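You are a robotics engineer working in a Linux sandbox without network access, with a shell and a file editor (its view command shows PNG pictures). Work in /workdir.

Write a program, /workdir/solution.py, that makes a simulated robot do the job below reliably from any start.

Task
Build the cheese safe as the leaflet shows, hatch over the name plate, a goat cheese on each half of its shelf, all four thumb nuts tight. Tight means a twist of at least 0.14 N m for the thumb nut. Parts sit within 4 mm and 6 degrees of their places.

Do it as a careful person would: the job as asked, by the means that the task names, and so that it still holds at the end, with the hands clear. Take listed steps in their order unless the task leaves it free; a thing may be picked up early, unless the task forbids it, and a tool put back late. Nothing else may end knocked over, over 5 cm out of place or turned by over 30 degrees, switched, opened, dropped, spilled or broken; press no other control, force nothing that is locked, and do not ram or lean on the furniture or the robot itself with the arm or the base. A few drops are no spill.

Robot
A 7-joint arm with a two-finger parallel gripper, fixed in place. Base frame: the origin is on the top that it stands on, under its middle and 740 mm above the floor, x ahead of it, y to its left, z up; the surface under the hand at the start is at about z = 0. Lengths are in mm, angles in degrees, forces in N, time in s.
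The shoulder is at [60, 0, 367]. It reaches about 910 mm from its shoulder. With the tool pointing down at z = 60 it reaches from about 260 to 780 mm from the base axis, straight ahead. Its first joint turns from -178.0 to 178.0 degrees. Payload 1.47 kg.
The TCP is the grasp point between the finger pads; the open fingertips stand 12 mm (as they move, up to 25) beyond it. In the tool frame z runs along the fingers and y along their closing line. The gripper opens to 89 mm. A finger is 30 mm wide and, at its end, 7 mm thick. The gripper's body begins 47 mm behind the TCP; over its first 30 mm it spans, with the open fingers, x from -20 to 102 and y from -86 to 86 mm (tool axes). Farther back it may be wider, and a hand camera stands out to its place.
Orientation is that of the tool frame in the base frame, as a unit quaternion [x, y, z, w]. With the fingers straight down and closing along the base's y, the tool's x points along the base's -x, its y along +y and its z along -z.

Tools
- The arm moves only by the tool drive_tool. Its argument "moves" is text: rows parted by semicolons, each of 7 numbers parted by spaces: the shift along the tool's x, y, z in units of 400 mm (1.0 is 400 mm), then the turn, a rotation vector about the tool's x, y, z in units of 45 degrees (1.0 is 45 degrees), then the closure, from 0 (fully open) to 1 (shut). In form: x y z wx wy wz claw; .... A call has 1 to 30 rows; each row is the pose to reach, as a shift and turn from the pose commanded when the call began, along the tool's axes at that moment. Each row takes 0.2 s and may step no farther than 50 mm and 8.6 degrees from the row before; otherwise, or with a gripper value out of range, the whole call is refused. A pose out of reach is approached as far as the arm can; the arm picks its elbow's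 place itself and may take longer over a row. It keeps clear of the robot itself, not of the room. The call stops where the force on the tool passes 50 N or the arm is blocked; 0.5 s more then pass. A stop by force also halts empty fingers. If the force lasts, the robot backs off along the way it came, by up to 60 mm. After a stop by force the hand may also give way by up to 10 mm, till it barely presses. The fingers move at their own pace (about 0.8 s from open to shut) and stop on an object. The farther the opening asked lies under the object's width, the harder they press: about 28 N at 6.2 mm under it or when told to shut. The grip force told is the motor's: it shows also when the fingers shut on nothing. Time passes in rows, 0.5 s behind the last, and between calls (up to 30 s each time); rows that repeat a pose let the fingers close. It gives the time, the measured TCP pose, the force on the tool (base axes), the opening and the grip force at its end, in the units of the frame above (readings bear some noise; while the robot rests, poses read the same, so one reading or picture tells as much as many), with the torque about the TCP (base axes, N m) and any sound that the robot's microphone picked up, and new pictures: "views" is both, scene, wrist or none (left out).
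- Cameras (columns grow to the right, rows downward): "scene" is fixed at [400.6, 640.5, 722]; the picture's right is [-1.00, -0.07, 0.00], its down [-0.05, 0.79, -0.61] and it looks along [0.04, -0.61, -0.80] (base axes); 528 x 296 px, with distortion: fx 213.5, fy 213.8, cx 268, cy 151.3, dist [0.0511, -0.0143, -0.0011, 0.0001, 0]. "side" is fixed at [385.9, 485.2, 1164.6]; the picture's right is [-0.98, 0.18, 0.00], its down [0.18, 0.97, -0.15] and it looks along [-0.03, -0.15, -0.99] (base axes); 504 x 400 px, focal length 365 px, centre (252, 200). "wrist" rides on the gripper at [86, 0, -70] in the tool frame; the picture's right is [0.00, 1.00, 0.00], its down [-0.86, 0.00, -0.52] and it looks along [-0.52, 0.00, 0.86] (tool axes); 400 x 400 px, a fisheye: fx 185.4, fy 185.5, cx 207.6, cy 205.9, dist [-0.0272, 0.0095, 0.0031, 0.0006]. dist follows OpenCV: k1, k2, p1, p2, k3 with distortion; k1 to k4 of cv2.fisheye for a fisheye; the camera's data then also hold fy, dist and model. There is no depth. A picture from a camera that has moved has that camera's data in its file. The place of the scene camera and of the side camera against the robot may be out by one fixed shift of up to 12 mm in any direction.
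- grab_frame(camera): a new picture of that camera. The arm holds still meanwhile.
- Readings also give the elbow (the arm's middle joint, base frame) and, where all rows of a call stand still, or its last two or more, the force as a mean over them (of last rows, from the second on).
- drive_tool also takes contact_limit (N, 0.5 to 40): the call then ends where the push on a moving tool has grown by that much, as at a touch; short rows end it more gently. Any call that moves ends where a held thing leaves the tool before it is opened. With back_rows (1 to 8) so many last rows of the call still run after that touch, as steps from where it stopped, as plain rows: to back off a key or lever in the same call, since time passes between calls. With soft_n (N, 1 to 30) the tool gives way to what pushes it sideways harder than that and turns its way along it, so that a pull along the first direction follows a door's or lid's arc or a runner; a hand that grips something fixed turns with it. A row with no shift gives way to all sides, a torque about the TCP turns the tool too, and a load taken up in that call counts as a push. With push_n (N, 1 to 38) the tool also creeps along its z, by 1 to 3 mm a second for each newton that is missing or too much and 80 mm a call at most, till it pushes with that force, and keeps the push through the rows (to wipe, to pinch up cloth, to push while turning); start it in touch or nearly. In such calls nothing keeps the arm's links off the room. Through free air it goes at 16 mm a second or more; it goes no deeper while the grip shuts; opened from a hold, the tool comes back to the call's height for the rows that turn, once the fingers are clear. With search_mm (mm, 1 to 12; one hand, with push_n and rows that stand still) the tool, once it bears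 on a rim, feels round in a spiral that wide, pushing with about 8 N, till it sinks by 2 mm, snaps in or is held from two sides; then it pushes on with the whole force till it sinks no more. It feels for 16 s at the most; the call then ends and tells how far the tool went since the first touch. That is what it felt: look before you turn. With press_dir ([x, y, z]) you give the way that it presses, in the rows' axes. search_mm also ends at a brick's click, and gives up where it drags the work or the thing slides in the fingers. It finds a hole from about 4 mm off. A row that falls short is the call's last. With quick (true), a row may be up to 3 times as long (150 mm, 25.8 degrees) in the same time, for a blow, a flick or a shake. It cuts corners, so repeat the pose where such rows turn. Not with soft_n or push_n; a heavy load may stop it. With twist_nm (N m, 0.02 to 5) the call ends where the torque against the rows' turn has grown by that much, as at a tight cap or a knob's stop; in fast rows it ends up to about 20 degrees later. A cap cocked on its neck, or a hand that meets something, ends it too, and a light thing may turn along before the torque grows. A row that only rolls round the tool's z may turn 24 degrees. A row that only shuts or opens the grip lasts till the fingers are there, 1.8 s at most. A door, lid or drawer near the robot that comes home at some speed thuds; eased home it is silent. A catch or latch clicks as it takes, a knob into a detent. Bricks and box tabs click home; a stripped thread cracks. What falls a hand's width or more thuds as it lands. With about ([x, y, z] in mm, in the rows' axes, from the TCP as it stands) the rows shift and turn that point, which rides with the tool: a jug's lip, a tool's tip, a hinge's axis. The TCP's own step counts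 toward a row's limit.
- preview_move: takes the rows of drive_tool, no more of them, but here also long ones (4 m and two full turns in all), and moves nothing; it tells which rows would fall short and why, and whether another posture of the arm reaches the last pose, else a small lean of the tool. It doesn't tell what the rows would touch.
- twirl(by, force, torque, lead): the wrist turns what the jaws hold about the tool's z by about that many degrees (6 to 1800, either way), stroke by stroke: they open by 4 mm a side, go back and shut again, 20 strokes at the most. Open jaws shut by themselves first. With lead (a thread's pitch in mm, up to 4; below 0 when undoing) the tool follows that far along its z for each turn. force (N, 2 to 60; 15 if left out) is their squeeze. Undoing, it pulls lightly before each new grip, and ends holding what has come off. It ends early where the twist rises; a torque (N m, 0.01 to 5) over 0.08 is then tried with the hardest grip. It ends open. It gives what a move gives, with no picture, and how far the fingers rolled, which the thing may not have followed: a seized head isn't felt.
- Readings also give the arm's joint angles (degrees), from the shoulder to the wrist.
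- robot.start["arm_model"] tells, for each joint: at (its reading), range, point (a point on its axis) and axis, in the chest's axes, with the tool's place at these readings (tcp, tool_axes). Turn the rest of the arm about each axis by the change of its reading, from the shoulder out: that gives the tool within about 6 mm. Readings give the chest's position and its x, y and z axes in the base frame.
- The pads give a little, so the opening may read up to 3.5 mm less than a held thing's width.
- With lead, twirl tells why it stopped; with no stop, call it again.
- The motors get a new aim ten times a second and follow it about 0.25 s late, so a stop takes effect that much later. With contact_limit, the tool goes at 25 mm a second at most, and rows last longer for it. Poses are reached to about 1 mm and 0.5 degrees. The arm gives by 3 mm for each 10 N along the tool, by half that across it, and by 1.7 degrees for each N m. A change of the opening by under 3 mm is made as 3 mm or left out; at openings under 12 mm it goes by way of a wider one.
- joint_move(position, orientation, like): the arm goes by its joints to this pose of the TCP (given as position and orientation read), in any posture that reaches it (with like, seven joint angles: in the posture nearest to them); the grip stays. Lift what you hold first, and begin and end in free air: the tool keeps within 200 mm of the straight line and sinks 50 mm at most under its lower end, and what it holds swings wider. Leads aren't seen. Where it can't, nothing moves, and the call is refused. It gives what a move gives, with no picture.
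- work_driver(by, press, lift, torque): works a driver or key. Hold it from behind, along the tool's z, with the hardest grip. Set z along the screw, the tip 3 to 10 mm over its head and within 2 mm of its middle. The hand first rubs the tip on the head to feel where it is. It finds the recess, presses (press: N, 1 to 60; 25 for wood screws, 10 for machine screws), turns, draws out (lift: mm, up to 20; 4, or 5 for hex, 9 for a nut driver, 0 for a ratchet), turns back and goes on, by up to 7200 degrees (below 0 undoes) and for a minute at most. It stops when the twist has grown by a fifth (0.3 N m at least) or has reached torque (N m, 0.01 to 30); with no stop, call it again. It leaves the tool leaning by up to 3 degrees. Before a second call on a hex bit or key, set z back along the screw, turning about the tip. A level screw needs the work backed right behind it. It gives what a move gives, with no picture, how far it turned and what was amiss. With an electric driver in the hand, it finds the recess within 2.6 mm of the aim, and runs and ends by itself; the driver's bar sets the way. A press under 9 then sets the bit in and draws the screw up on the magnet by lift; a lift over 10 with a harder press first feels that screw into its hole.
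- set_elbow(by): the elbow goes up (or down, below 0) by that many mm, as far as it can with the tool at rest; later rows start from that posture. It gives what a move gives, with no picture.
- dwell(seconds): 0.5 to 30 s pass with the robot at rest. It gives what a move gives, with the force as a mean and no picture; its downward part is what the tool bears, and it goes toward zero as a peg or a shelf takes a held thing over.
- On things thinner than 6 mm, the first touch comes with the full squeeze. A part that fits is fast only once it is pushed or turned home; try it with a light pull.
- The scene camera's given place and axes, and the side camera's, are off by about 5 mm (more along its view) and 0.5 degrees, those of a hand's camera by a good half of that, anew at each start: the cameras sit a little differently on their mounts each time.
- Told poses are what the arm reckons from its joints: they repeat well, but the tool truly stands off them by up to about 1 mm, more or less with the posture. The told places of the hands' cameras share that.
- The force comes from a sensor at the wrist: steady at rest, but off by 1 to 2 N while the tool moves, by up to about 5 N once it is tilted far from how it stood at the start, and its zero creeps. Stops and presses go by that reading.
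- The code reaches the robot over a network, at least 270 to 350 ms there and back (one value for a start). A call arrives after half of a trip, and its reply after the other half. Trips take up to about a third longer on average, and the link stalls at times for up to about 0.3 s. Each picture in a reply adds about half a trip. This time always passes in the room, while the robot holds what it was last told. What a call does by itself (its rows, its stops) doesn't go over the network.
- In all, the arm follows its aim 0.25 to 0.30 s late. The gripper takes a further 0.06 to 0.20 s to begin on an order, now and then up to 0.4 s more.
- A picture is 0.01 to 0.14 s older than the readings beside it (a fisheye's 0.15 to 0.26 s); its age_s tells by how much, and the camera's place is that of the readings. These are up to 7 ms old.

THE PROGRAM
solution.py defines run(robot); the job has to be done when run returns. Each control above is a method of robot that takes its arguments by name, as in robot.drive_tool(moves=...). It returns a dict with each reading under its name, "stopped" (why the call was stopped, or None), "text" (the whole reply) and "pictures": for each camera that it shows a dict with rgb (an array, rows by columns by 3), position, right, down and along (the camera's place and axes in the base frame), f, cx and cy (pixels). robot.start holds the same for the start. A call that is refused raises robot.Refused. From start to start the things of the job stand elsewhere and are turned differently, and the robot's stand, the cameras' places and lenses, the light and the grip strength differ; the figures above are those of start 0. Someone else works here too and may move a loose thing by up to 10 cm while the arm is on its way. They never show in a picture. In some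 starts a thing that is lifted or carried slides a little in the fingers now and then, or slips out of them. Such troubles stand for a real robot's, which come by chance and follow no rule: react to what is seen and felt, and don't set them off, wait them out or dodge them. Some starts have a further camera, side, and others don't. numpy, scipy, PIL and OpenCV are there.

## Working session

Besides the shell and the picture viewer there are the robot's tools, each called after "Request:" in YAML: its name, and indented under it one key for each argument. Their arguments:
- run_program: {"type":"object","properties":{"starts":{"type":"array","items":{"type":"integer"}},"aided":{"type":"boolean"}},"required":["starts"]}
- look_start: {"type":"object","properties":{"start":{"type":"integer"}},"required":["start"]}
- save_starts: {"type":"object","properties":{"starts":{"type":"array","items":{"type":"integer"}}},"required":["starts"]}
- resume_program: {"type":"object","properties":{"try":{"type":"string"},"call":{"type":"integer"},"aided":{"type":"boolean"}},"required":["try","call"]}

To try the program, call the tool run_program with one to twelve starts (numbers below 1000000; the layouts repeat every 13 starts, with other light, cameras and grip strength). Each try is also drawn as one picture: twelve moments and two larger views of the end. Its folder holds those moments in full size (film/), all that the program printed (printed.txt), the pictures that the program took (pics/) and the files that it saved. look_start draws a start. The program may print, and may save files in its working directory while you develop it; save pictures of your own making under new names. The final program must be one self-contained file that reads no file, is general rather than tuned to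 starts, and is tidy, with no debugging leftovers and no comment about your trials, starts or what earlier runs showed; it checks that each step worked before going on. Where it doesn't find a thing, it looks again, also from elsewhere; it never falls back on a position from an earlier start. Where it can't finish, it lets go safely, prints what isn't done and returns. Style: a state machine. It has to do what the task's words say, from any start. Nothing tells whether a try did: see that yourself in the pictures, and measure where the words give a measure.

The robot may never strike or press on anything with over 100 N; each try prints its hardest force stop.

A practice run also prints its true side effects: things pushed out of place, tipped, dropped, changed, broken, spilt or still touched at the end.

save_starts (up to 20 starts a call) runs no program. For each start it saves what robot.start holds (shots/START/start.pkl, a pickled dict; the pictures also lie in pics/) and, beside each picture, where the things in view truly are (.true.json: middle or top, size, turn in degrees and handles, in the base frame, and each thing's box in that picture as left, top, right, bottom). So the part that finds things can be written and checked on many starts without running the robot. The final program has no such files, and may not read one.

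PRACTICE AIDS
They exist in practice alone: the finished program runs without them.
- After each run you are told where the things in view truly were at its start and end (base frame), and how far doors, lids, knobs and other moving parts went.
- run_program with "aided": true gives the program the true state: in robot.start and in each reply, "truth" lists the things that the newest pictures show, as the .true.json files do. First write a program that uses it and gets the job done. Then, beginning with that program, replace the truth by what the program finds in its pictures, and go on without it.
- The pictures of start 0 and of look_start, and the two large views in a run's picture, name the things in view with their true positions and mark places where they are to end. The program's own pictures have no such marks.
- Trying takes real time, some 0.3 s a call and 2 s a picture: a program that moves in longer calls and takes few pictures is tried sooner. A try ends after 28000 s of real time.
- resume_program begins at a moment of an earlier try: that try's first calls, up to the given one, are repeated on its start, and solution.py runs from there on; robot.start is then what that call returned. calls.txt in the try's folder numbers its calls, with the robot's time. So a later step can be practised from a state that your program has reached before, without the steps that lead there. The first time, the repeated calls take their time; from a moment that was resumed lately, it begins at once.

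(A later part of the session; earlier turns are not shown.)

Request:
run_program:
  starts: [112,113,114,115,116,117,118,119,120,121,122,124]
  aided: false

```text
start 112: the program ran to its end; ended at 3948 s after 2134 calls; force stops 0; side effects: none; picture: runs/032_start112/film.png
truly, at the start (base frame, mm): slate base middle [364.0, -111.0, 92.0], turned 53.0 degrees; grooved post middle [197.0, 408.0, 73.0], turned 126.0 degrees; grooved post middle [438.0, 49.0, 73.0], turned -132.0 degrees; grooved post middle [507.0, -23.0, 73.0], turned 134.0 degrees; grooved post middle [138.0, 336.0, 73.0], turned 28.0 degrees; short screen middle [445.0, 191.0, 39.0], turned -135.0 degrees; short screen middle [417.0, 219.0, 39.0], turned -135.0 degrees; short screen middle [389.0, 248.0, 39.0], turned -135.0 degrees; short screen middle [361.0, 276.0, 39.0], turned -135.0 degrees; long screen middle [332.0, 304.0, 39.0], turned -135.0 degrees; long screen middle [304.0, 332.0, 39.0], turned -135.0 degrees; sliding hatch middle [276.0, 361.0, 93.0], turned -135.0 degrees; divided shelf middle [849.0, -172.0, 17.0], turned 136.0 degrees; goat cheese middle [634.0, 161.0, 15.0], turned 55.0 degrees; goat cheese middle [698.0, -74.0, 15.0], turned -118.0 degrees; notched roof middle [629.0, -196.0, 22.0], turned 137.0 degrees
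truly, at the end (base frame, mm): slate base middle [364.0, -111.0, 92.0], turned 53.0 degrees; grooved post middle [260.0, -145.0, 92.0], turned -37.0 degrees; grooved post middle [359.0, -220.0, 93.0], turned 53.0 degrees; grooved post middle [468.0, -76.0, 93.0], turned 141.0 degrees; grooved post middle [369.0, -1.0, 92.0], turned -128.0 degrees; short screen middle [419.0, -39.0, 58.0], turned 143.0 degrees; short screen middle [310.0, -182.0, 58.0], turned 143.0 degrees; short screen middle [418.0, -39.0, 131.0], turned -37.0 degrees; short screen middle [310.0, -183.0, 131.0], turned 143.0 degrees; long screen middle [314.0, -72.0, 58.0], turned -127.0 degrees; long screen middle [313.0, -73.0, 131.0], turned -127.0 degrees; sliding hatch middle [414.0, -148.0, 112.0], turned 53.0 degrees; divided shelf middle [360.0, -107.0, 107.0], turned 53.0 degrees; goat cheese middle [336.0, -146.0, 113.0], turned 108.0 degrees; goat cheese middle [393.0, -73.0, 113.0], turned 25.0 degrees; notched roof middle [364.0, -110.0, 187.0], turned 53.0 degrees
insert: stopped in row 5: the force on the tool changed by as much as was asked; the commanded pose now lies o
RETIRE call 2133 t 3946 cpu 291
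the cheese safe is built
 254 MB

start 113: the program ran to its end; ended at 1627 s after 1058 calls; force stops 0; side effects: none; picture: runs/032_start113/film.png
truly, at the start (base frame, mm): slate base middle [285.0, -360.0, 92.0], turned 90.0 degrees; grooved post middle [116.0, -268.0, 73.0], turned 100.0 degrees; grooved post middle [285.0, 109.0, 73.0], turned 98.0 degrees; grooved post middle [88.0, -200.0, 73.0], turned 150.0 degrees; grooved post middle [287.0, 30.0, 79.0], turned -90.0 degrees; short screen middle [430.0, -208.0, 39.0], turned -180.0 degrees; short screen middle [430.0, -168.0, 39.0], turned -180.0 degrees; short screen middle [430.0, -128.0, 39.0], turned -180.0 degrees; short screen middle [430.0, -88.0, 39.0], turned -180.0 degrees; long screen middle [430.0, -48.0, 39.0], turned -180.0 degrees; long screen middle [430.0, -8.0, 39.0], turned -180.0 degrees; sliding hatch middle [429.0, 32.0, 93.0], turned -180.0 degrees; divided shelf middle [493.0, -709.0, 17.0], turned 108.0 degrees; goat cheese middle [535.0, -480.0, 23.0], turned -122.0 degrees; goat cheese middle [521.0, -354.0, 15.0], turned 5.0 degrees; notched roof middle [310.0, -630.0, 22.0], turned 90.0 degrees
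truly, at the end (base frame, mm): slate base middle [285.0, -360.0, 92.0], turned 90.0 degrees; grooved post middle [347.0, -450.0, 93.0], turned 89.0 degrees; grooved post middle [223.0, -270.0, 93.0], turned -90.0 degrees; grooved post middle [347.0, -270.0, 93.0], turned 179.0 degrees; grooved post middle [223.0, -450.0, 93.0], turned 0.0 degrees; short screen middle [284.0, -450.0, 58.0], turned 0.0 degrees; short screen middle [285.0, -270.0, 58.0], turned -180.0 degrees; short screen middle [430.0, -128.0, 39.0], turned -180.0 degrees; short screen middle [430.0, -88.0, 39.0], turned -180.0 degrees; long screen middle [222.0, -360.0, 58.0], turned 90.0 degrees; long screen middle [430.0, -8.0, 39.0], turned -180.0 degrees; sliding hatch middle [429.0, 32.0, 93.0], turned -180.0 degrees; divided shelf middle [480.0, -759.0, 17.0], turned 108.0 degrees; goat cheese middle [535.0, -480.0, 23.0], turned -122.0 degrees; goat cheese middle [521.0, -354.0, 15.0], turned 5.0 degrees; notched roof middle [310.0, -630.0, 22.0], turned 90.0 degrees
no part of this step can be taken
no part of this step can be taken
no part of this step can be taken
no part of this step can be taken
RETIRE call 1057 t 1603 cpu 218
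not done: shelf, left cheese, right cheese, upper back screen, upper left screen, upper right screen, roof, fr
 449 MB

start 114: the program ran to its end; ended at 4497 s after 2488 calls; force stops 0; side effects: none; picture: runs/032_start114/film.png
truly, at the start (base frame, mm): slate base middle [430.0, 63.0, 92.0], turned 88.0 degrees; grooved post middle [348.0, 360.0, 73.0], turned -160.0 degrees; grooved post middle [489.0, 273.0, 73.0], turned 135.0 degrees; grooved post middle [426.0, 234.0, 73.0], turned -20.0 degrees; grooved post middle [340.0, 292.0, 73.0], turned -55.0 degrees; short screen middle [265.0, 337.0, 39.0], turned -90.0 degrees; short screen middle [225.0, 336.0, 39.0], turned -90.0 degrees; short screen middle [185.0, 336.0, 39.0], turned -90.0 degrees; short screen middle [145.0, 336.0, 39.0], turned -90.0 degrees; long screen middle [105.0, 335.0, 39.0], turned -90.0 degrees; long screen middle [65.0, 335.0, 39.0], turned -90.0 degrees; sliding hatch middle [25.0, 335.0, 93.0], turned -90.0 degrees; divided shelf middle [799.0, 397.0, 17.0], turned -175.0 degrees; goat cheese middle [414.0, 388.0, 15.0], turned 72.0 degrees; goat cheese middle [566.0, 326.0, 15.0], turned 24.0 degrees; notched roof middle [740.0, 201.0, 22.0], turned 176.0 degrees
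truly, at the end (base frame, mm): slate base middle [430.0, 63.0, 92.0], turned 88.0 degrees; grooved post middle [488.0, -29.0, 93.0], turned 88.0 degrees; grooved post middle [372.0, 155.0, 93.0], turned -93.0 degrees; grooved post middle [496.0, 150.0, 93.0], turned 179.0 degrees; grooved post middle [364.0, -24.0, 92.0], turned -4.0 degrees; short screen middle [434.0, 153.0, 58.0], turned 178.0 degrees; short screen middle [427.0, -27.0, 58.0], turned -2.0 degrees; short screen middle [434.0, 153.0, 131.0], turned -3.0 degrees; short screen middle [426.0, -27.0, 131.0], turned 178.0 degrees; long screen middle [368.0, 66.0, 58.0], turned -92.0 degrees; long screen middle [368.0, 66.0, 131.0], turned 88.0 degrees; sliding hatch middle [492.0, 60.0, 112.0], turned -92.0 degrees; divided shelf middle [426.0, 63.0, 107.0], turned 88.0 degrees; goat cheese middle [433.0, 109.0, 113.0], turned -109.0 degrees; goat cheese middle [429.0, 18.0, 113.0], turned 51.0 degrees; notched roof middle [430.0, 64.0, 187.0], turned 88.0 degrees
gauge: the panel does not touch where it should
gauge: the panel does not touch where it should
gauge: the panel does not touch where it should
grasp: the roof is not where it was
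RETIRE call 2487 t 4495 cpu 283
the cheese safe is built
 265 MB

start 115: the program ran to its end; ended at 4065 s after 2118 calls; force stops 0; side effects: none; picture: runs/032_start115/film.png
truly, at the start (base frame, mm): slate base middle [411.0, -65.0, 92.0], turned -133.0 degrees; grooved post middle [138.0, 311.0, 73.0], turned 18.0 degrees; grooved post middle [267.0, 5.0, 73.0], turned 61.0 degrees; grooved post middle [463.0, 353.0, 73.0], turned 89.0 degrees; grooved post middle [157.0, 387.0, 73.0], turned 37.0 degrees; short screen middle [445.0, 191.0, 39.0], turned -135.0 degrees; short screen middle [417.0, 219.0, 39.0], turned -135.0 degrees; short screen middle [389.0, 248.0, 39.0], turned -135.0 degrees; short screen middle [361.0, 276.0, 39.0], turned -135.0 degrees; long screen middle [332.0, 304.0, 39.0], turned -135.0 degrees; long screen middle [304.0, 332.0, 39.0], turned -135.0 degrees; sliding hatch middle [276.0, 361.0, 93.0], turned -135.0 degrees; divided shelf middle [828.0, -206.0, 17.0], turned 141.0 degrees; goat cheese middle [720.0, -60.0, 20.0], turned -20.0 degrees; goat cheese middle [649.0, 7.0, 19.0], turned -124.0 degrees; notched roof middle [654.0, -297.0, 22.0], turned 137.0 degrees
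truly, at the end (base frame, mm): slate base middle [412.0, -65.0, 92.0], turned -133.0 degrees; grooved post middle [428.0, 43.0, 93.0], turned -133.0 degrees; grooved post middle [519.0, -43.0, 92.0], turned 137.0 degrees; grooved post middle [395.0, -173.0, 93.0], turned 47.0 degrees; grooved post middle [305.0, -88.0, 93.0], turned -44.0 degrees; short screen middle [473.0, 0.0, 58.0], turned 137.0 degrees; short screen middle [350.0, -131.0, 58.0], turned 137.0 degrees; short screen middle [473.0, 0.0, 131.0], turned -43.0 degrees; short screen middle [350.0, -131.0, 131.0], turned 137.0 degrees; long screen middle [457.0, -108.0, 58.0], turned -133.0 degrees; long screen middle [457.0, -108.0, 131.0], turned -133.0 degrees; sliding hatch middle [366.0, -23.0, 112.0], turned -133.0 degrees; divided shelf middle [415.0, -69.0, 107.0], turned -134.0 degrees; goat cheese middle [442.0, -33.0, 113.0], turned -2.0 degrees; goat cheese middle [380.0, -99.0, 113.0], turned -107.0 degrees; notched roof middle [412.0, -66.0, 187.0], turned -133.0 degrees
grasp: the roof is not where it was
RETIRE call 2117 t 4063 cpu 255
the cheese safe is built
 251 MB

start 116: the program ran to its end; ended at 4116 s after 2096 calls; force stops 0; side effects: none; picture: runs/032_start116/film.png
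truly, at the start (base frame, mm): slate base middle [421.0, -18.0, 92.0], turned 135.0 degrees; grooved post middle [555.0, 214.0, 73.0], turned -90.0 degrees; grooved post middle [140.0, 429.0, 73.0], turned 46.0 degrees; grooved post middle [70.0, 321.0, 15.0], turned 0.0 degrees; grooved post middle [18.0, 257.0, 73.0], turned 123.0 degrees; short screen middle [425.0, 237.0, 39.0], turned -138.0 degrees; short screen middle [398.0, 267.0, 39.0], turned -138.0 degrees; short screen middle [371.0, 296.0, 39.0], turned -138.0 degrees; short screen middle [344.0, 326.0, 39.0], turned -138.0 degrees; long screen middle [318.0, 356.0, 39.0], turned -138.0 degrees; long screen middle [291.0, 386.0, 39.0], turned -138.0 degrees; sliding hatch middle [264.0, 415.0, 93.0], turned -138.0 degrees; divided shelf middle [789.0, -130.0, 17.0], turned 136.0 degrees; goat cheese middle [587.0, 18.0, 15.0], turned -1.0 degrees; goat cheese middle [651.0, 130.0, 21.0], turned -61.0 degrees; notched roof middle [632.0, -249.0, 22.0], turned 136.0 degrees
truly, at the end (base frame, mm): slate base middle [420.0, -17.0, 92.0], turned 135.0 degrees; grooved post middle [528.0, -37.0, 93.0], turned 135.0 degrees; grooved post middle [401.0, 91.0, 93.0], turned -135.0 degrees; grooved post middle [313.0, 3.0, 93.0], turned -45.0 degrees; grooved post middle [441.0, -125.0, 93.0], turned 45.0 degrees; short screen middle [484.0, -81.0, 58.0], turned -135.0 degrees; short screen middle [357.0, 47.0, 58.0], turned -135.0 degrees; short screen middle [484.0, -81.0, 131.0], turned -135.0 degrees; short screen middle [358.0, 47.0, 131.0], turned 44.0 degrees; long screen middle [377.0, -61.0, 58.0], turned 135.0 degrees; long screen middle [376.0, -60.0, 131.0], turned 135.0 degrees; sliding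 hatch middle [465.0, 26.0, 112.0], turned -45.0 degrees; divided shelf middle [418.0, -20.0, 107.0], turned 135.0 degrees; goat cheese middle [389.0, 14.0, 113.0], turned -46.0 degrees; goat cheese middle [453.0, -48.0, 113.0], turned -46.0 degrees; notched roof middle [421.0, -16.0, 187.0], turned 135.0 degrees
grasp: the arm cannot swing to where it is wanted
RETIRE call 2095 t 4114 cpu 269
the cheese safe is built
 252 MB

start 117: the program ran to its end; ended at 3891 s after 2008 calls; force stops 0; side effects: none; picture: runs/032_start117/film.png
truly, at the start (base frame, mm): slate base middle [360.0, 185.0, 92.0], turned 180.0 degrees; grooved post middle [346.0, 392.0, 73.0], turned -169.0 degrees; grooved post middle [209.0, 74.0, 73.0], turned 161.0 degrees; grooved post middle [-153.0, 259.0, 73.0], turned -137.0 degrees; grooved post middle [212.0, -10.0, 73.0], turned 5.0 degrees; short screen middle [170.0, 370.0, 39.0], turned -92.0 degrees; short screen middle [130.0, 371.0, 39.0], turned -92.0 degrees; short screen middle [90.0, 372.0, 39.0], turned -92.0 degrees; short screen middle [51.0, 374.0, 39.0], turned -92.0 degrees; long screen middle [11.0, 375.0, 39.0], turned -92.0 degrees; long screen middle [-29.0, 376.0, 39.0], turned -92.0 degrees; sliding hatch middle [-69.0, 377.0, 93.0], turned -92.0 degrees; divided shelf middle [785.0, 423.0, 17.0], turned -23.0 degrees; goat cheese middle [468.0, 357.0, 15.0], turned 100.0 degrees; goat cheese middle [441.0, 471.0, 19.0], turned -164.0 degrees; notched roof middle [612.0, 185.0, 22.0], turned -174.0 degrees
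truly, at the end (base frame, mm): slate base middle [360.0, 185.0, 92.0], turned 180.0 degrees; grooved post middle [450.0, 123.0, 93.0], turned 89.0 degrees; grooved post middle [270.0, 248.0, 93.0], turned -90.0 degrees; grooved post middle [450.0, 247.0, 93.0], turned -179.0 degrees; grooved post middle [270.0, 123.0, 92.0], turned 0.0 degrees; short screen middle [450.0, 185.0, 58.0], turned -90.0 degrees; short screen middle [270.0, 186.0, 58.0], turned -90.0 degrees; short screen middle [450.0, 185.0, 131.0], turned -90.0 degrees; short screen middle [270.0, 185.0, 131.0], turned 90.0 degrees; long screen middle [361.0, 123.0, 58.0], turned 180.0 degrees; long screen middle [359.0, 123.0, 131.0], turned 180.0 degrees; sliding hatch middle [360.0, 247.0, 112.0], turned 179.0 degrees; divided shelf middle [360.0, 180.0, 107.0], turned 180.0 degrees; goat cheese middle [405.0, 185.0, 113.0], turned 9.0 degrees; goat cheese middle [315.0, 186.0, 113.0], turned -75.0 degrees; notched roof middle [361.0, 185.0, 187.0], turned 180.0 degrees
grasp: the nut is not where it was
RETIRE call 2007 t 3888 cpu 242
the cheese safe is built
 260 MB

start 118: the program ran to its end; ended at 4488 s after 2321 calls; force stops 0; side effects: none; picture: runs/032_start118/film.png
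truly, at the start (base frame, mm): slate base middle [292.0, -54.0, 92.0], turned 48.0 degrees; grooved post middle [240.0, 54.0, 15.0], turned -43.0 degrees; grooved post middle [-84.0, 315.0, 15.0], turned -175.0 degrees; grooved post middle [42.0, 298.0, 15.0], turned 106.0 degrees; grooved post middle [208.0, 431.0, 73.0], turned -83.0 degrees; short screen middle [394.0, 189.0, 39.0], turned -135.0 degrees; short screen middle [366.0, 218.0, 39.0], turned -135.0 degrees; short screen middle [338.0, 246.0, 39.0], turned -135.0 degrees; short screen middle [310.0, 275.0, 39.0], turned -135.0 degrees; long screen middle [282.0, 303.0, 39.0], turned -135.0 degrees; long screen middle [254.0, 332.0, 39.0], turned -135.0 degrees; sliding hatch middle [225.0, 360.0, 93.0], turned -135.0 degrees; divided shelf middle [747.0, -123.0, 17.0], turned 137.0 degrees; goat cheese middle [564.0, 7.0, 20.0], turned 104.0 degrees; goat cheese middle [499.0, 125.0, 19.0], turned -22.0 degrees; notched roof middle [568.0, -188.0, 22.0], turned 135.0 degrees
truly, at the end (base frame, mm): slate base middle [292.0, -54.0, 92.0], turned 48.0 degrees; grooved post middle [307.0, 54.0, 92.0], turned -132.0 degrees; grooved post middle [185.0, -79.0, 92.0], turned -41.0 degrees; grooved post middle [278.0, -163.0, 93.0], turned 48.0 degrees; grooved post middle [398.0, -30.0, 93.0], turned 137.0 degrees; short screen middle [353.0, 12.0, 58.0], turned 138.0 degrees; short screen middle [231.0, -120.0, 58.0], turned -42.0 degrees; short screen middle [352.0, 12.0, 131.0], turned -42.0 degrees; short screen middle [232.0, -121.0, 131.0], turned 138.0 degrees; long screen middle [246.0, -13.0, 58.0], turned -133.0 degrees; long screen middle [246.0, -12.0, 131.0], turned -132.0 degrees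; sliding hatch middle [338.0, -97.0, 112.0], turned -132.0 degrees; divided shelf middle [289.0, -51.0, 107.0], turned 47.0 degrees; goat cheese middle [261.0, -89.0, 113.0], turned 152.0 degrees; goat cheese middle [322.0, -21.0, 113.0], turned 56.0 degrees; notched roof middle [291.0, -54.0, 187.0], turned 48.0 degrees
insert: stopped in row 5: the force on the tool changed by as much as was asked; the commanded pose now lies o
RETIRE call 2320 t 4486 cpu 436
the cheese safe is built
 260 MB

start 119: the program ran to its end; ended at 4219 s after 2262 calls; force stops 0; side effects: none; picture: runs/032_start119/film.png
truly, at the start (base frame, mm): slate base middle [428.0, -19.0, 92.0], turned 135.0 degrees; grooved post middle [523.0, 100.0, 73.0], turned -20.0 degrees; grooved post middle [529.0, 237.0, 73.0], turned 19.0 degrees; grooved post middle [508.0, 308.0, 73.0], turned -36.0 degrees; grooved post middle [246.0, 483.0, 73.0], turned 3.0 degrees; short screen middle [410.0, 226.0, 39.0], turned -135.0 degrees; short screen middle [382.0, 255.0, 39.0], turned -135.0 degrees; short screen middle [353.0, 283.0, 39.0], turned -135.0 degrees; short screen middle [325.0, 311.0, 39.0], turned -135.0 degrees; long screen middle [297.0, 339.0, 39.0], turned -135.0 degrees; long screen middle [269.0, 368.0, 39.0], turned -135.0 degrees; sliding hatch middle [240.0, 396.0, 93.0], turned -135.0 degrees; divided shelf middle [797.0, -116.0, 17.0], turned 134.0 degrees; goat cheese middle [665.0, -50.0, 15.0], turned 51.0 degrees; goat cheese middle [737.0, 50.0, 21.0], turned -15.0 degrees; notched roof middle [613.0, -244.0, 22.0], turned 161.0 degrees
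truly, at the end (base frame, mm): slate base middle [428.0, -19.0, 92.0], turned 135.0 degrees; grooved post middle [407.0, 88.0, 93.0], turned -135.0 degrees; grooved post middle [536.0, -38.0, 93.0], turned 135.0 degrees; grooved post middle [449.0, -127.0, 93.0], turned 45.0 degrees; grooved post middle [320.0, -1.0, 92.0], turned -44.0 degrees; short screen middle [493.0, -82.0, 58.0], turned 45.0 degrees; short screen middle [364.0, 44.0, 58.0], turned -135.0 degrees; short screen middle [493.0, -83.0, 131.0], turned -135.0 degrees; short screen middle [364.0, 44.0, 131.0], turned 46.0 degrees; long screen middle [384.0, -64.0, 58.0], turned 135.0 degrees; long screen middle [385.0, -64.0, 131.0], turned 135.0 degrees; sliding hatch middle [472.0, 24.0, 112.0], turned -44.0 degrees; divided shelf middle [425.0, -23.0, 107.0], turned 136.0 degrees; goat cheese middle [460.0, -51.0, 113.0], turned -24.0 degrees; goat cheese middle [397.0, 12.0, 113.0], turned 91.0 degrees; notched roof middle [428.0, -20.0, 187.0], turned 135.0 degrees
grasp: stopped in row 1: the held thing left the tool; the commanded pose is now the measured one
grasp: stopped in row 1: the held thing left the tool; the commanded pose is now the measured one
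carry: stopped in row 20: the held thing left the tool; the commanded pose is now the measured one
carry: stopped in row 11: the held thing left the tool; the commanded pose is now the measured one
RETIRE call 2261 t 4217 cpu 289
the cheese safe is built
 317 MB

start 120: the program ran to its end; ended at 2178 s after 1552 calls; force stops 0; side effects: none; picture: runs/032_start120/film.png
truly, at the start (base frame, mm): slate base middle [317.0, -39.0, 92.0], turned -136.0 degrees; grooved post middle [424.0, -125.0, 73.0], turned 42.0 degrees; grooved post middle [24.0, 322.0, 15.0], turned 67.0 degrees; grooved post middle [179.0, 239.0, 79.0], turned -48.0 degrees; grooved post middle [162.0, 527.0, 73.0], turned 112.0 degrees; short screen middle [369.0, 276.0, 39.0], turned -139.0 degrees; short screen middle [343.0, 307.0, 39.0], turned -139.0 degrees; short screen middle [317.0, 337.0, 39.0], turned -139.0 degrees; short screen middle [291.0, 367.0, 39.0], turned -139.0 degrees; long screen middle [265.0, 398.0, 39.0], turned -139.0 degrees; long screen middle [239.0, 428.0, 39.0], turned -139.0 degrees; sliding hatch middle [213.0, 459.0, 93.0], turned -139.0 degrees; divided shelf middle [777.0, -57.0, 17.0], turned 136.0 degrees; goat cheese middle [672.0, 91.0, 23.0], turned 22.0 degrees; goat cheese middle [552.0, 151.0, 19.0], turned -115.0 degrees; notched roof middle [580.0, -210.0, 22.0], turned 135.0 degrees
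truly, at the end (base frame, mm): slate base middle [317.0, -39.0, 92.0], turned -136.0 degrees; grooved post middle [425.0, -22.0, 93.0], turned 133.0 degrees; grooved post middle [209.0, -57.0, 93.0], turned -46.0 degrees; grooved post middle [339.0, 68.0, 93.0], turned -135.0 degrees; grooved post middle [295.0, -147.0, 93.0], turned 44.0 degrees; short screen middle [382.0, 23.0, 58.0], turned 134.0 degrees; short screen middle [251.0, -101.0, 58.0], turned 134.0 degrees; short screen middle [317.0, 337.0, 39.0], turned -139.0 degrees; short screen middle [291.0, 367.0, 39.0], turned -139.0 degrees; long screen middle [-30.0, 401.0, 33.0], turned 0.0 degrees; long screen middle [239.0, 428.0, 39.0], turned -139.0 degrees; sliding hatch middle [213.0, 459.0, 93.0], turned -139.0 degrees; divided shelf middle [777.0, -57.0, 17.0], turned 136.0 degrees; goat cheese middle [672.0, 91.0, 23.0], turned 22.0 degrees; goat cheese middle [552.0, 151.0, 19.0], turned -115.0 degrees; notched roof middle [580.0, -210.0, 22.0], turned 135.0 degrees
insert: the long screen does not go in
insert: the long screen does not go in
insert: the long screen does not go in
insert: the long screen does not go in
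RETIRE call 1548 t 2166 cpu 140
not done: lower back screen, shelf, left cheese, right cheese, upper back screen, upper left screen, upper rig
 254 MB

start 121: the program ran to its end; ended at 4411 s after 2223 calls; force stops 0; side effects: none; picture: runs/032_start121/film.png
truly, at the start (base frame, mm): slate base middle [458.0, 196.0, 92.0], turned 173.0 degrees; grooved post middle [-84.0, 254.0, 73.0], turned 89.0 degrees; grooved post middle [366.0, 51.0, 73.0], turned -147.0 degrees; grooved post middle [272.0, 78.0, 73.0], turned -159.0 degrees; grooved post middle [179.0, 77.0, 73.0], turned -80.0 degrees; short screen middle [278.0, 339.0, 39.0], turned -97.0 degrees; short screen middle [238.0, 344.0, 39.0], turned -97.0 degrees; short screen middle [198.0, 349.0, 39.0], turned -97.0 degrees; short screen middle [159.0, 354.0, 39.0], turned -97.0 degrees; long screen middle [119.0, 360.0, 39.0], turned -97.0 degrees; long screen middle [79.0, 365.0, 39.0], turned -97.0 degrees; sliding hatch middle [40.0, 370.0, 93.0], turned -97.0 degrees; divided shelf middle [801.0, 373.0, 17.0], turned -174.0 degrees; goat cheese middle [656.0, 464.0, 19.0], turned -3.0 degrees; goat cheese middle [402.0, 395.0, 15.0], turned 126.0 degrees; notched roof middle [708.0, 202.0, 22.0], turned -178.0 degrees
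truly, at the end (base frame, mm): slate base middle [458.0, 196.0, 92.0], turned 173.0 degrees; grooved post middle [361.0, 146.0, 92.0], turned -7.0 degrees; grooved post middle [540.0, 124.0, 92.0], turned 83.0 degrees; grooved post middle [555.0, 247.0, 93.0], turned 173.0 degrees; grooved post middle [376.0, 269.0, 93.0], turned -96.0 degrees; short screen middle [548.0, 186.0, 58.0], turned 83.0 degrees; short screen middle [369.0, 207.0, 58.0], turned -97.0 degrees; short screen middle [548.0, 186.0, 131.0], turned -97.0 degrees; short screen middle [369.0, 207.0, 131.0], turned 83.0 degrees; long screen middle [451.0, 135.0, 58.0], turned 173.0 degrees; long screen middle [450.0, 135.0, 131.0], turned 173.0 degrees; sliding hatch middle [465.0, 258.0, 112.0], turned -7.0 degrees; divided shelf middle [458.0, 192.0, 107.0], turned 173.0 degrees; goat cheese middle [508.0, 192.0, 113.0], turned -97.0 degrees; goat cheese middle [413.0, 202.0, 113.0], turned 29.0 degrees; notched roof middle [458.0, 196.0, 187.0], turned 174.0 degrees
grasp: the nut is not where it was
RETIRE call 2222 t 4409 cpu 355
the cheese safe is built
 253 MB

start 122: the program ran to its end; ended at 3974 s after 2095 calls; force stops 0; side effects: none; picture: runs/032_start122/film.png
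truly, at the start (base frame, mm): slate base middle [235.0, -310.0, 92.0], turned 90.0 degrees; grooved post middle [218.0, 144.0, 15.0], turned 95.0 degrees; grooved post middle [93.0, -188.0, 73.0], turned -114.0 degrees; grooved post middle [189.0, -6.0, 73.0], turned -2.0 degrees; grooved post middle [245.0, 66.0, 79.0], turned -90.0 degrees; short screen middle [395.0, -118.0, 39.0], turned -177.0 degrees; short screen middle [393.0, -78.0, 39.0], turned -177.0 degrees; short screen middle [390.0, -38.0, 39.0], turned -176.0 degrees; short screen middle [388.0, 2.0, 39.0], turned -176.0 degrees; long screen middle [385.0, 41.0, 39.0], turned -176.0 degrees; long screen middle [383.0, 81.0, 39.0], turned -176.0 degrees; sliding hatch middle [381.0, 121.0, 93.0], turned -176.0 degrees; divided shelf middle [447.0, -629.0, 17.0], turned 82.0 degrees; goat cheese middle [491.0, -431.0, 23.0], turned 12.0 degrees; goat cheese middle [491.0, -334.0, 23.0], turned 34.0 degrees; notched roof middle [265.0, -605.0, 22.0], turned 93.0 degrees
truly, at the end (base frame, mm): slate base middle [235.0, -310.0, 92.0], turned 90.0 degrees; grooved post middle [297.0, -400.0, 93.0], turned 90.0 degrees; grooved post middle [173.0, -400.0, 93.0], turned 0.0 degrees; grooved post middle [173.0, -220.0, 92.0], turned -90.0 degrees; grooved post middle [297.0, -220.0, 93.0], turned -180.0 degrees; short screen middle [235.0, -400.0, 58.0], turned 180.0 degrees; short screen middle [236.0, -220.0, 58.0], turned 0.0 degrees; short screen middle [236.0, -400.0, 131.0], turned -180.0 degrees; short screen middle [236.0, -220.0, 131.0], turned -180.0 degrees; long screen middle [173.0, -310.0, 58.0], turned 90.0 degrees; long screen middle [174.0, -311.0, 131.0], turned -90.0 degrees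; sliding hatch middle [297.0, -310.0, 112.0], turned -90.0 degrees; divided shelf middle [230.0, -311.0, 107.0], turned 90.0 degrees; goat cheese middle [236.0, -354.0, 113.0], turned -47.0 degrees; goat cheese middle [236.0, -266.0, 113.0], turned -85.0 degrees; notched roof middle [235.0, -310.0, 187.0], turned 90.0 degrees
RETIRE call 2094 t 3972 cpu 239
the cheese safe is built
 258 MB

start 124: the program ran to its end; ended at 4154 s after 2166 calls; force stops 0; side effects: none; picture: runs/032_start124/film.png
truly, at the start (base frame, mm): slate base middle [442.0, -46.0, 92.0], turned 134.0 degrees; grooved post middle [242.0, 100.0, 29.0], turned 45.0 degrees; grooved post middle [278.0, 13.0, 73.0], turned 115.0 degrees; grooved post middle [179.0, 354.0, 15.0], turned -17.0 degrees; grooved post middle [100.0, 296.0, 73.0], turned 136.0 degrees; short screen middle [446.0, 191.0, 39.0], turned -135.0 degrees; short screen middle [417.0, 220.0, 39.0], turned -135.0 degrees; short screen middle [389.0, 248.0, 39.0], turned -135.0 degrees; short screen middle [361.0, 276.0, 39.0], turned -135.0 degrees; long screen middle [333.0, 305.0, 39.0], turned -135.0 degrees; long screen middle [304.0, 333.0, 39.0], turned -135.0 degrees; sliding hatch middle [276.0, 362.0, 93.0], turned -135.0 degrees; divided shelf middle [835.0, -167.0, 17.0], turned 137.0 degrees; goat cheese middle [608.0, -4.0, 15.0], turned 60.0 degrees; goat cheese middle [715.0, 73.0, 21.0], turned 76.0 degrees; notched roof middle [664.0, -282.0, 22.0], turned 145.0 degrees
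truly, at the end (base frame, mm): slate base middle [442.0, -46.0, 92.0], turned 134.0 degrees; grooved post middle [461.0, -154.0, 92.0], turned 44.0 degrees; grooved post middle [550.0, -67.0, 93.0], turned 134.0 degrees; grooved post middle [335.0, -25.0, 93.0], turned -46.0 degrees; grooved post middle [424.0, 62.0, 93.0], turned -136.0 degrees; short screen middle [506.0, -111.0, 58.0], turned 44.0 degrees; short screen middle [380.0, 19.0, 58.0], turned -136.0 degrees; short screen middle [506.0, -111.0, 131.0], turned -136.0 degrees; short screen middle [379.0, 19.0, 131.0], turned 44.0 degrees; long screen middle [398.0, -90.0, 58.0], turned 134.0 degrees; long screen middle [397.0, -89.0, 131.0], turned 134.0 degrees; sliding hatch middle [487.0, -3.0, 112.0], turned -46.0 degrees; divided shelf middle [440.0, -49.0, 107.0], turned 134.0 degrees; goat cheese middle [410.0, -12.0, 113.0], turned -16.0 degrees; goat cheese middle [476.0, -79.0, 113.0], turned -151.0 degrees; notched roof middle [442.0, -46.0, 187.0], turned 134.0 degrees
RETIRE call 2165 t 4152 cpu 301
the cheese safe is built
 253 MB
```

```bash
cd /workdir; ls; ls runs | tail -5; ls runs/032* | head -30; wc -l src/*
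```

```text
dev
pics
runs
shots
solution.py
src
start0
v
032_start119
032_start120
032_start121
032_start122
032_start124
runs/032_start112:
calls.txt
film
film.png
log.pkl
pics
printed.txt
solution.py
st
tag_x1798627810584779252_27171
trace.txt

runs/032_start113:
calls.txt
film
film.png
log.pkl
pics
printed.txt
solution.py
st
tag_x1798627837372148321_27220
trace.txt

runs/032_start114:
calls.txt
film
film.png
log.pkl
pics
   109 src/a_head.py
   143 src/b_shape.py
   161 src/c_parts.py
   335 src/d_vision.py
   211 src/e_find.py
   136 src/f_arm.py
   342 src/g_plan.py
   217 src/h_robot.py
   178 src/i_room.py
   107 src/j_seat.py
   647 src/k_build.py
  2586 total
```

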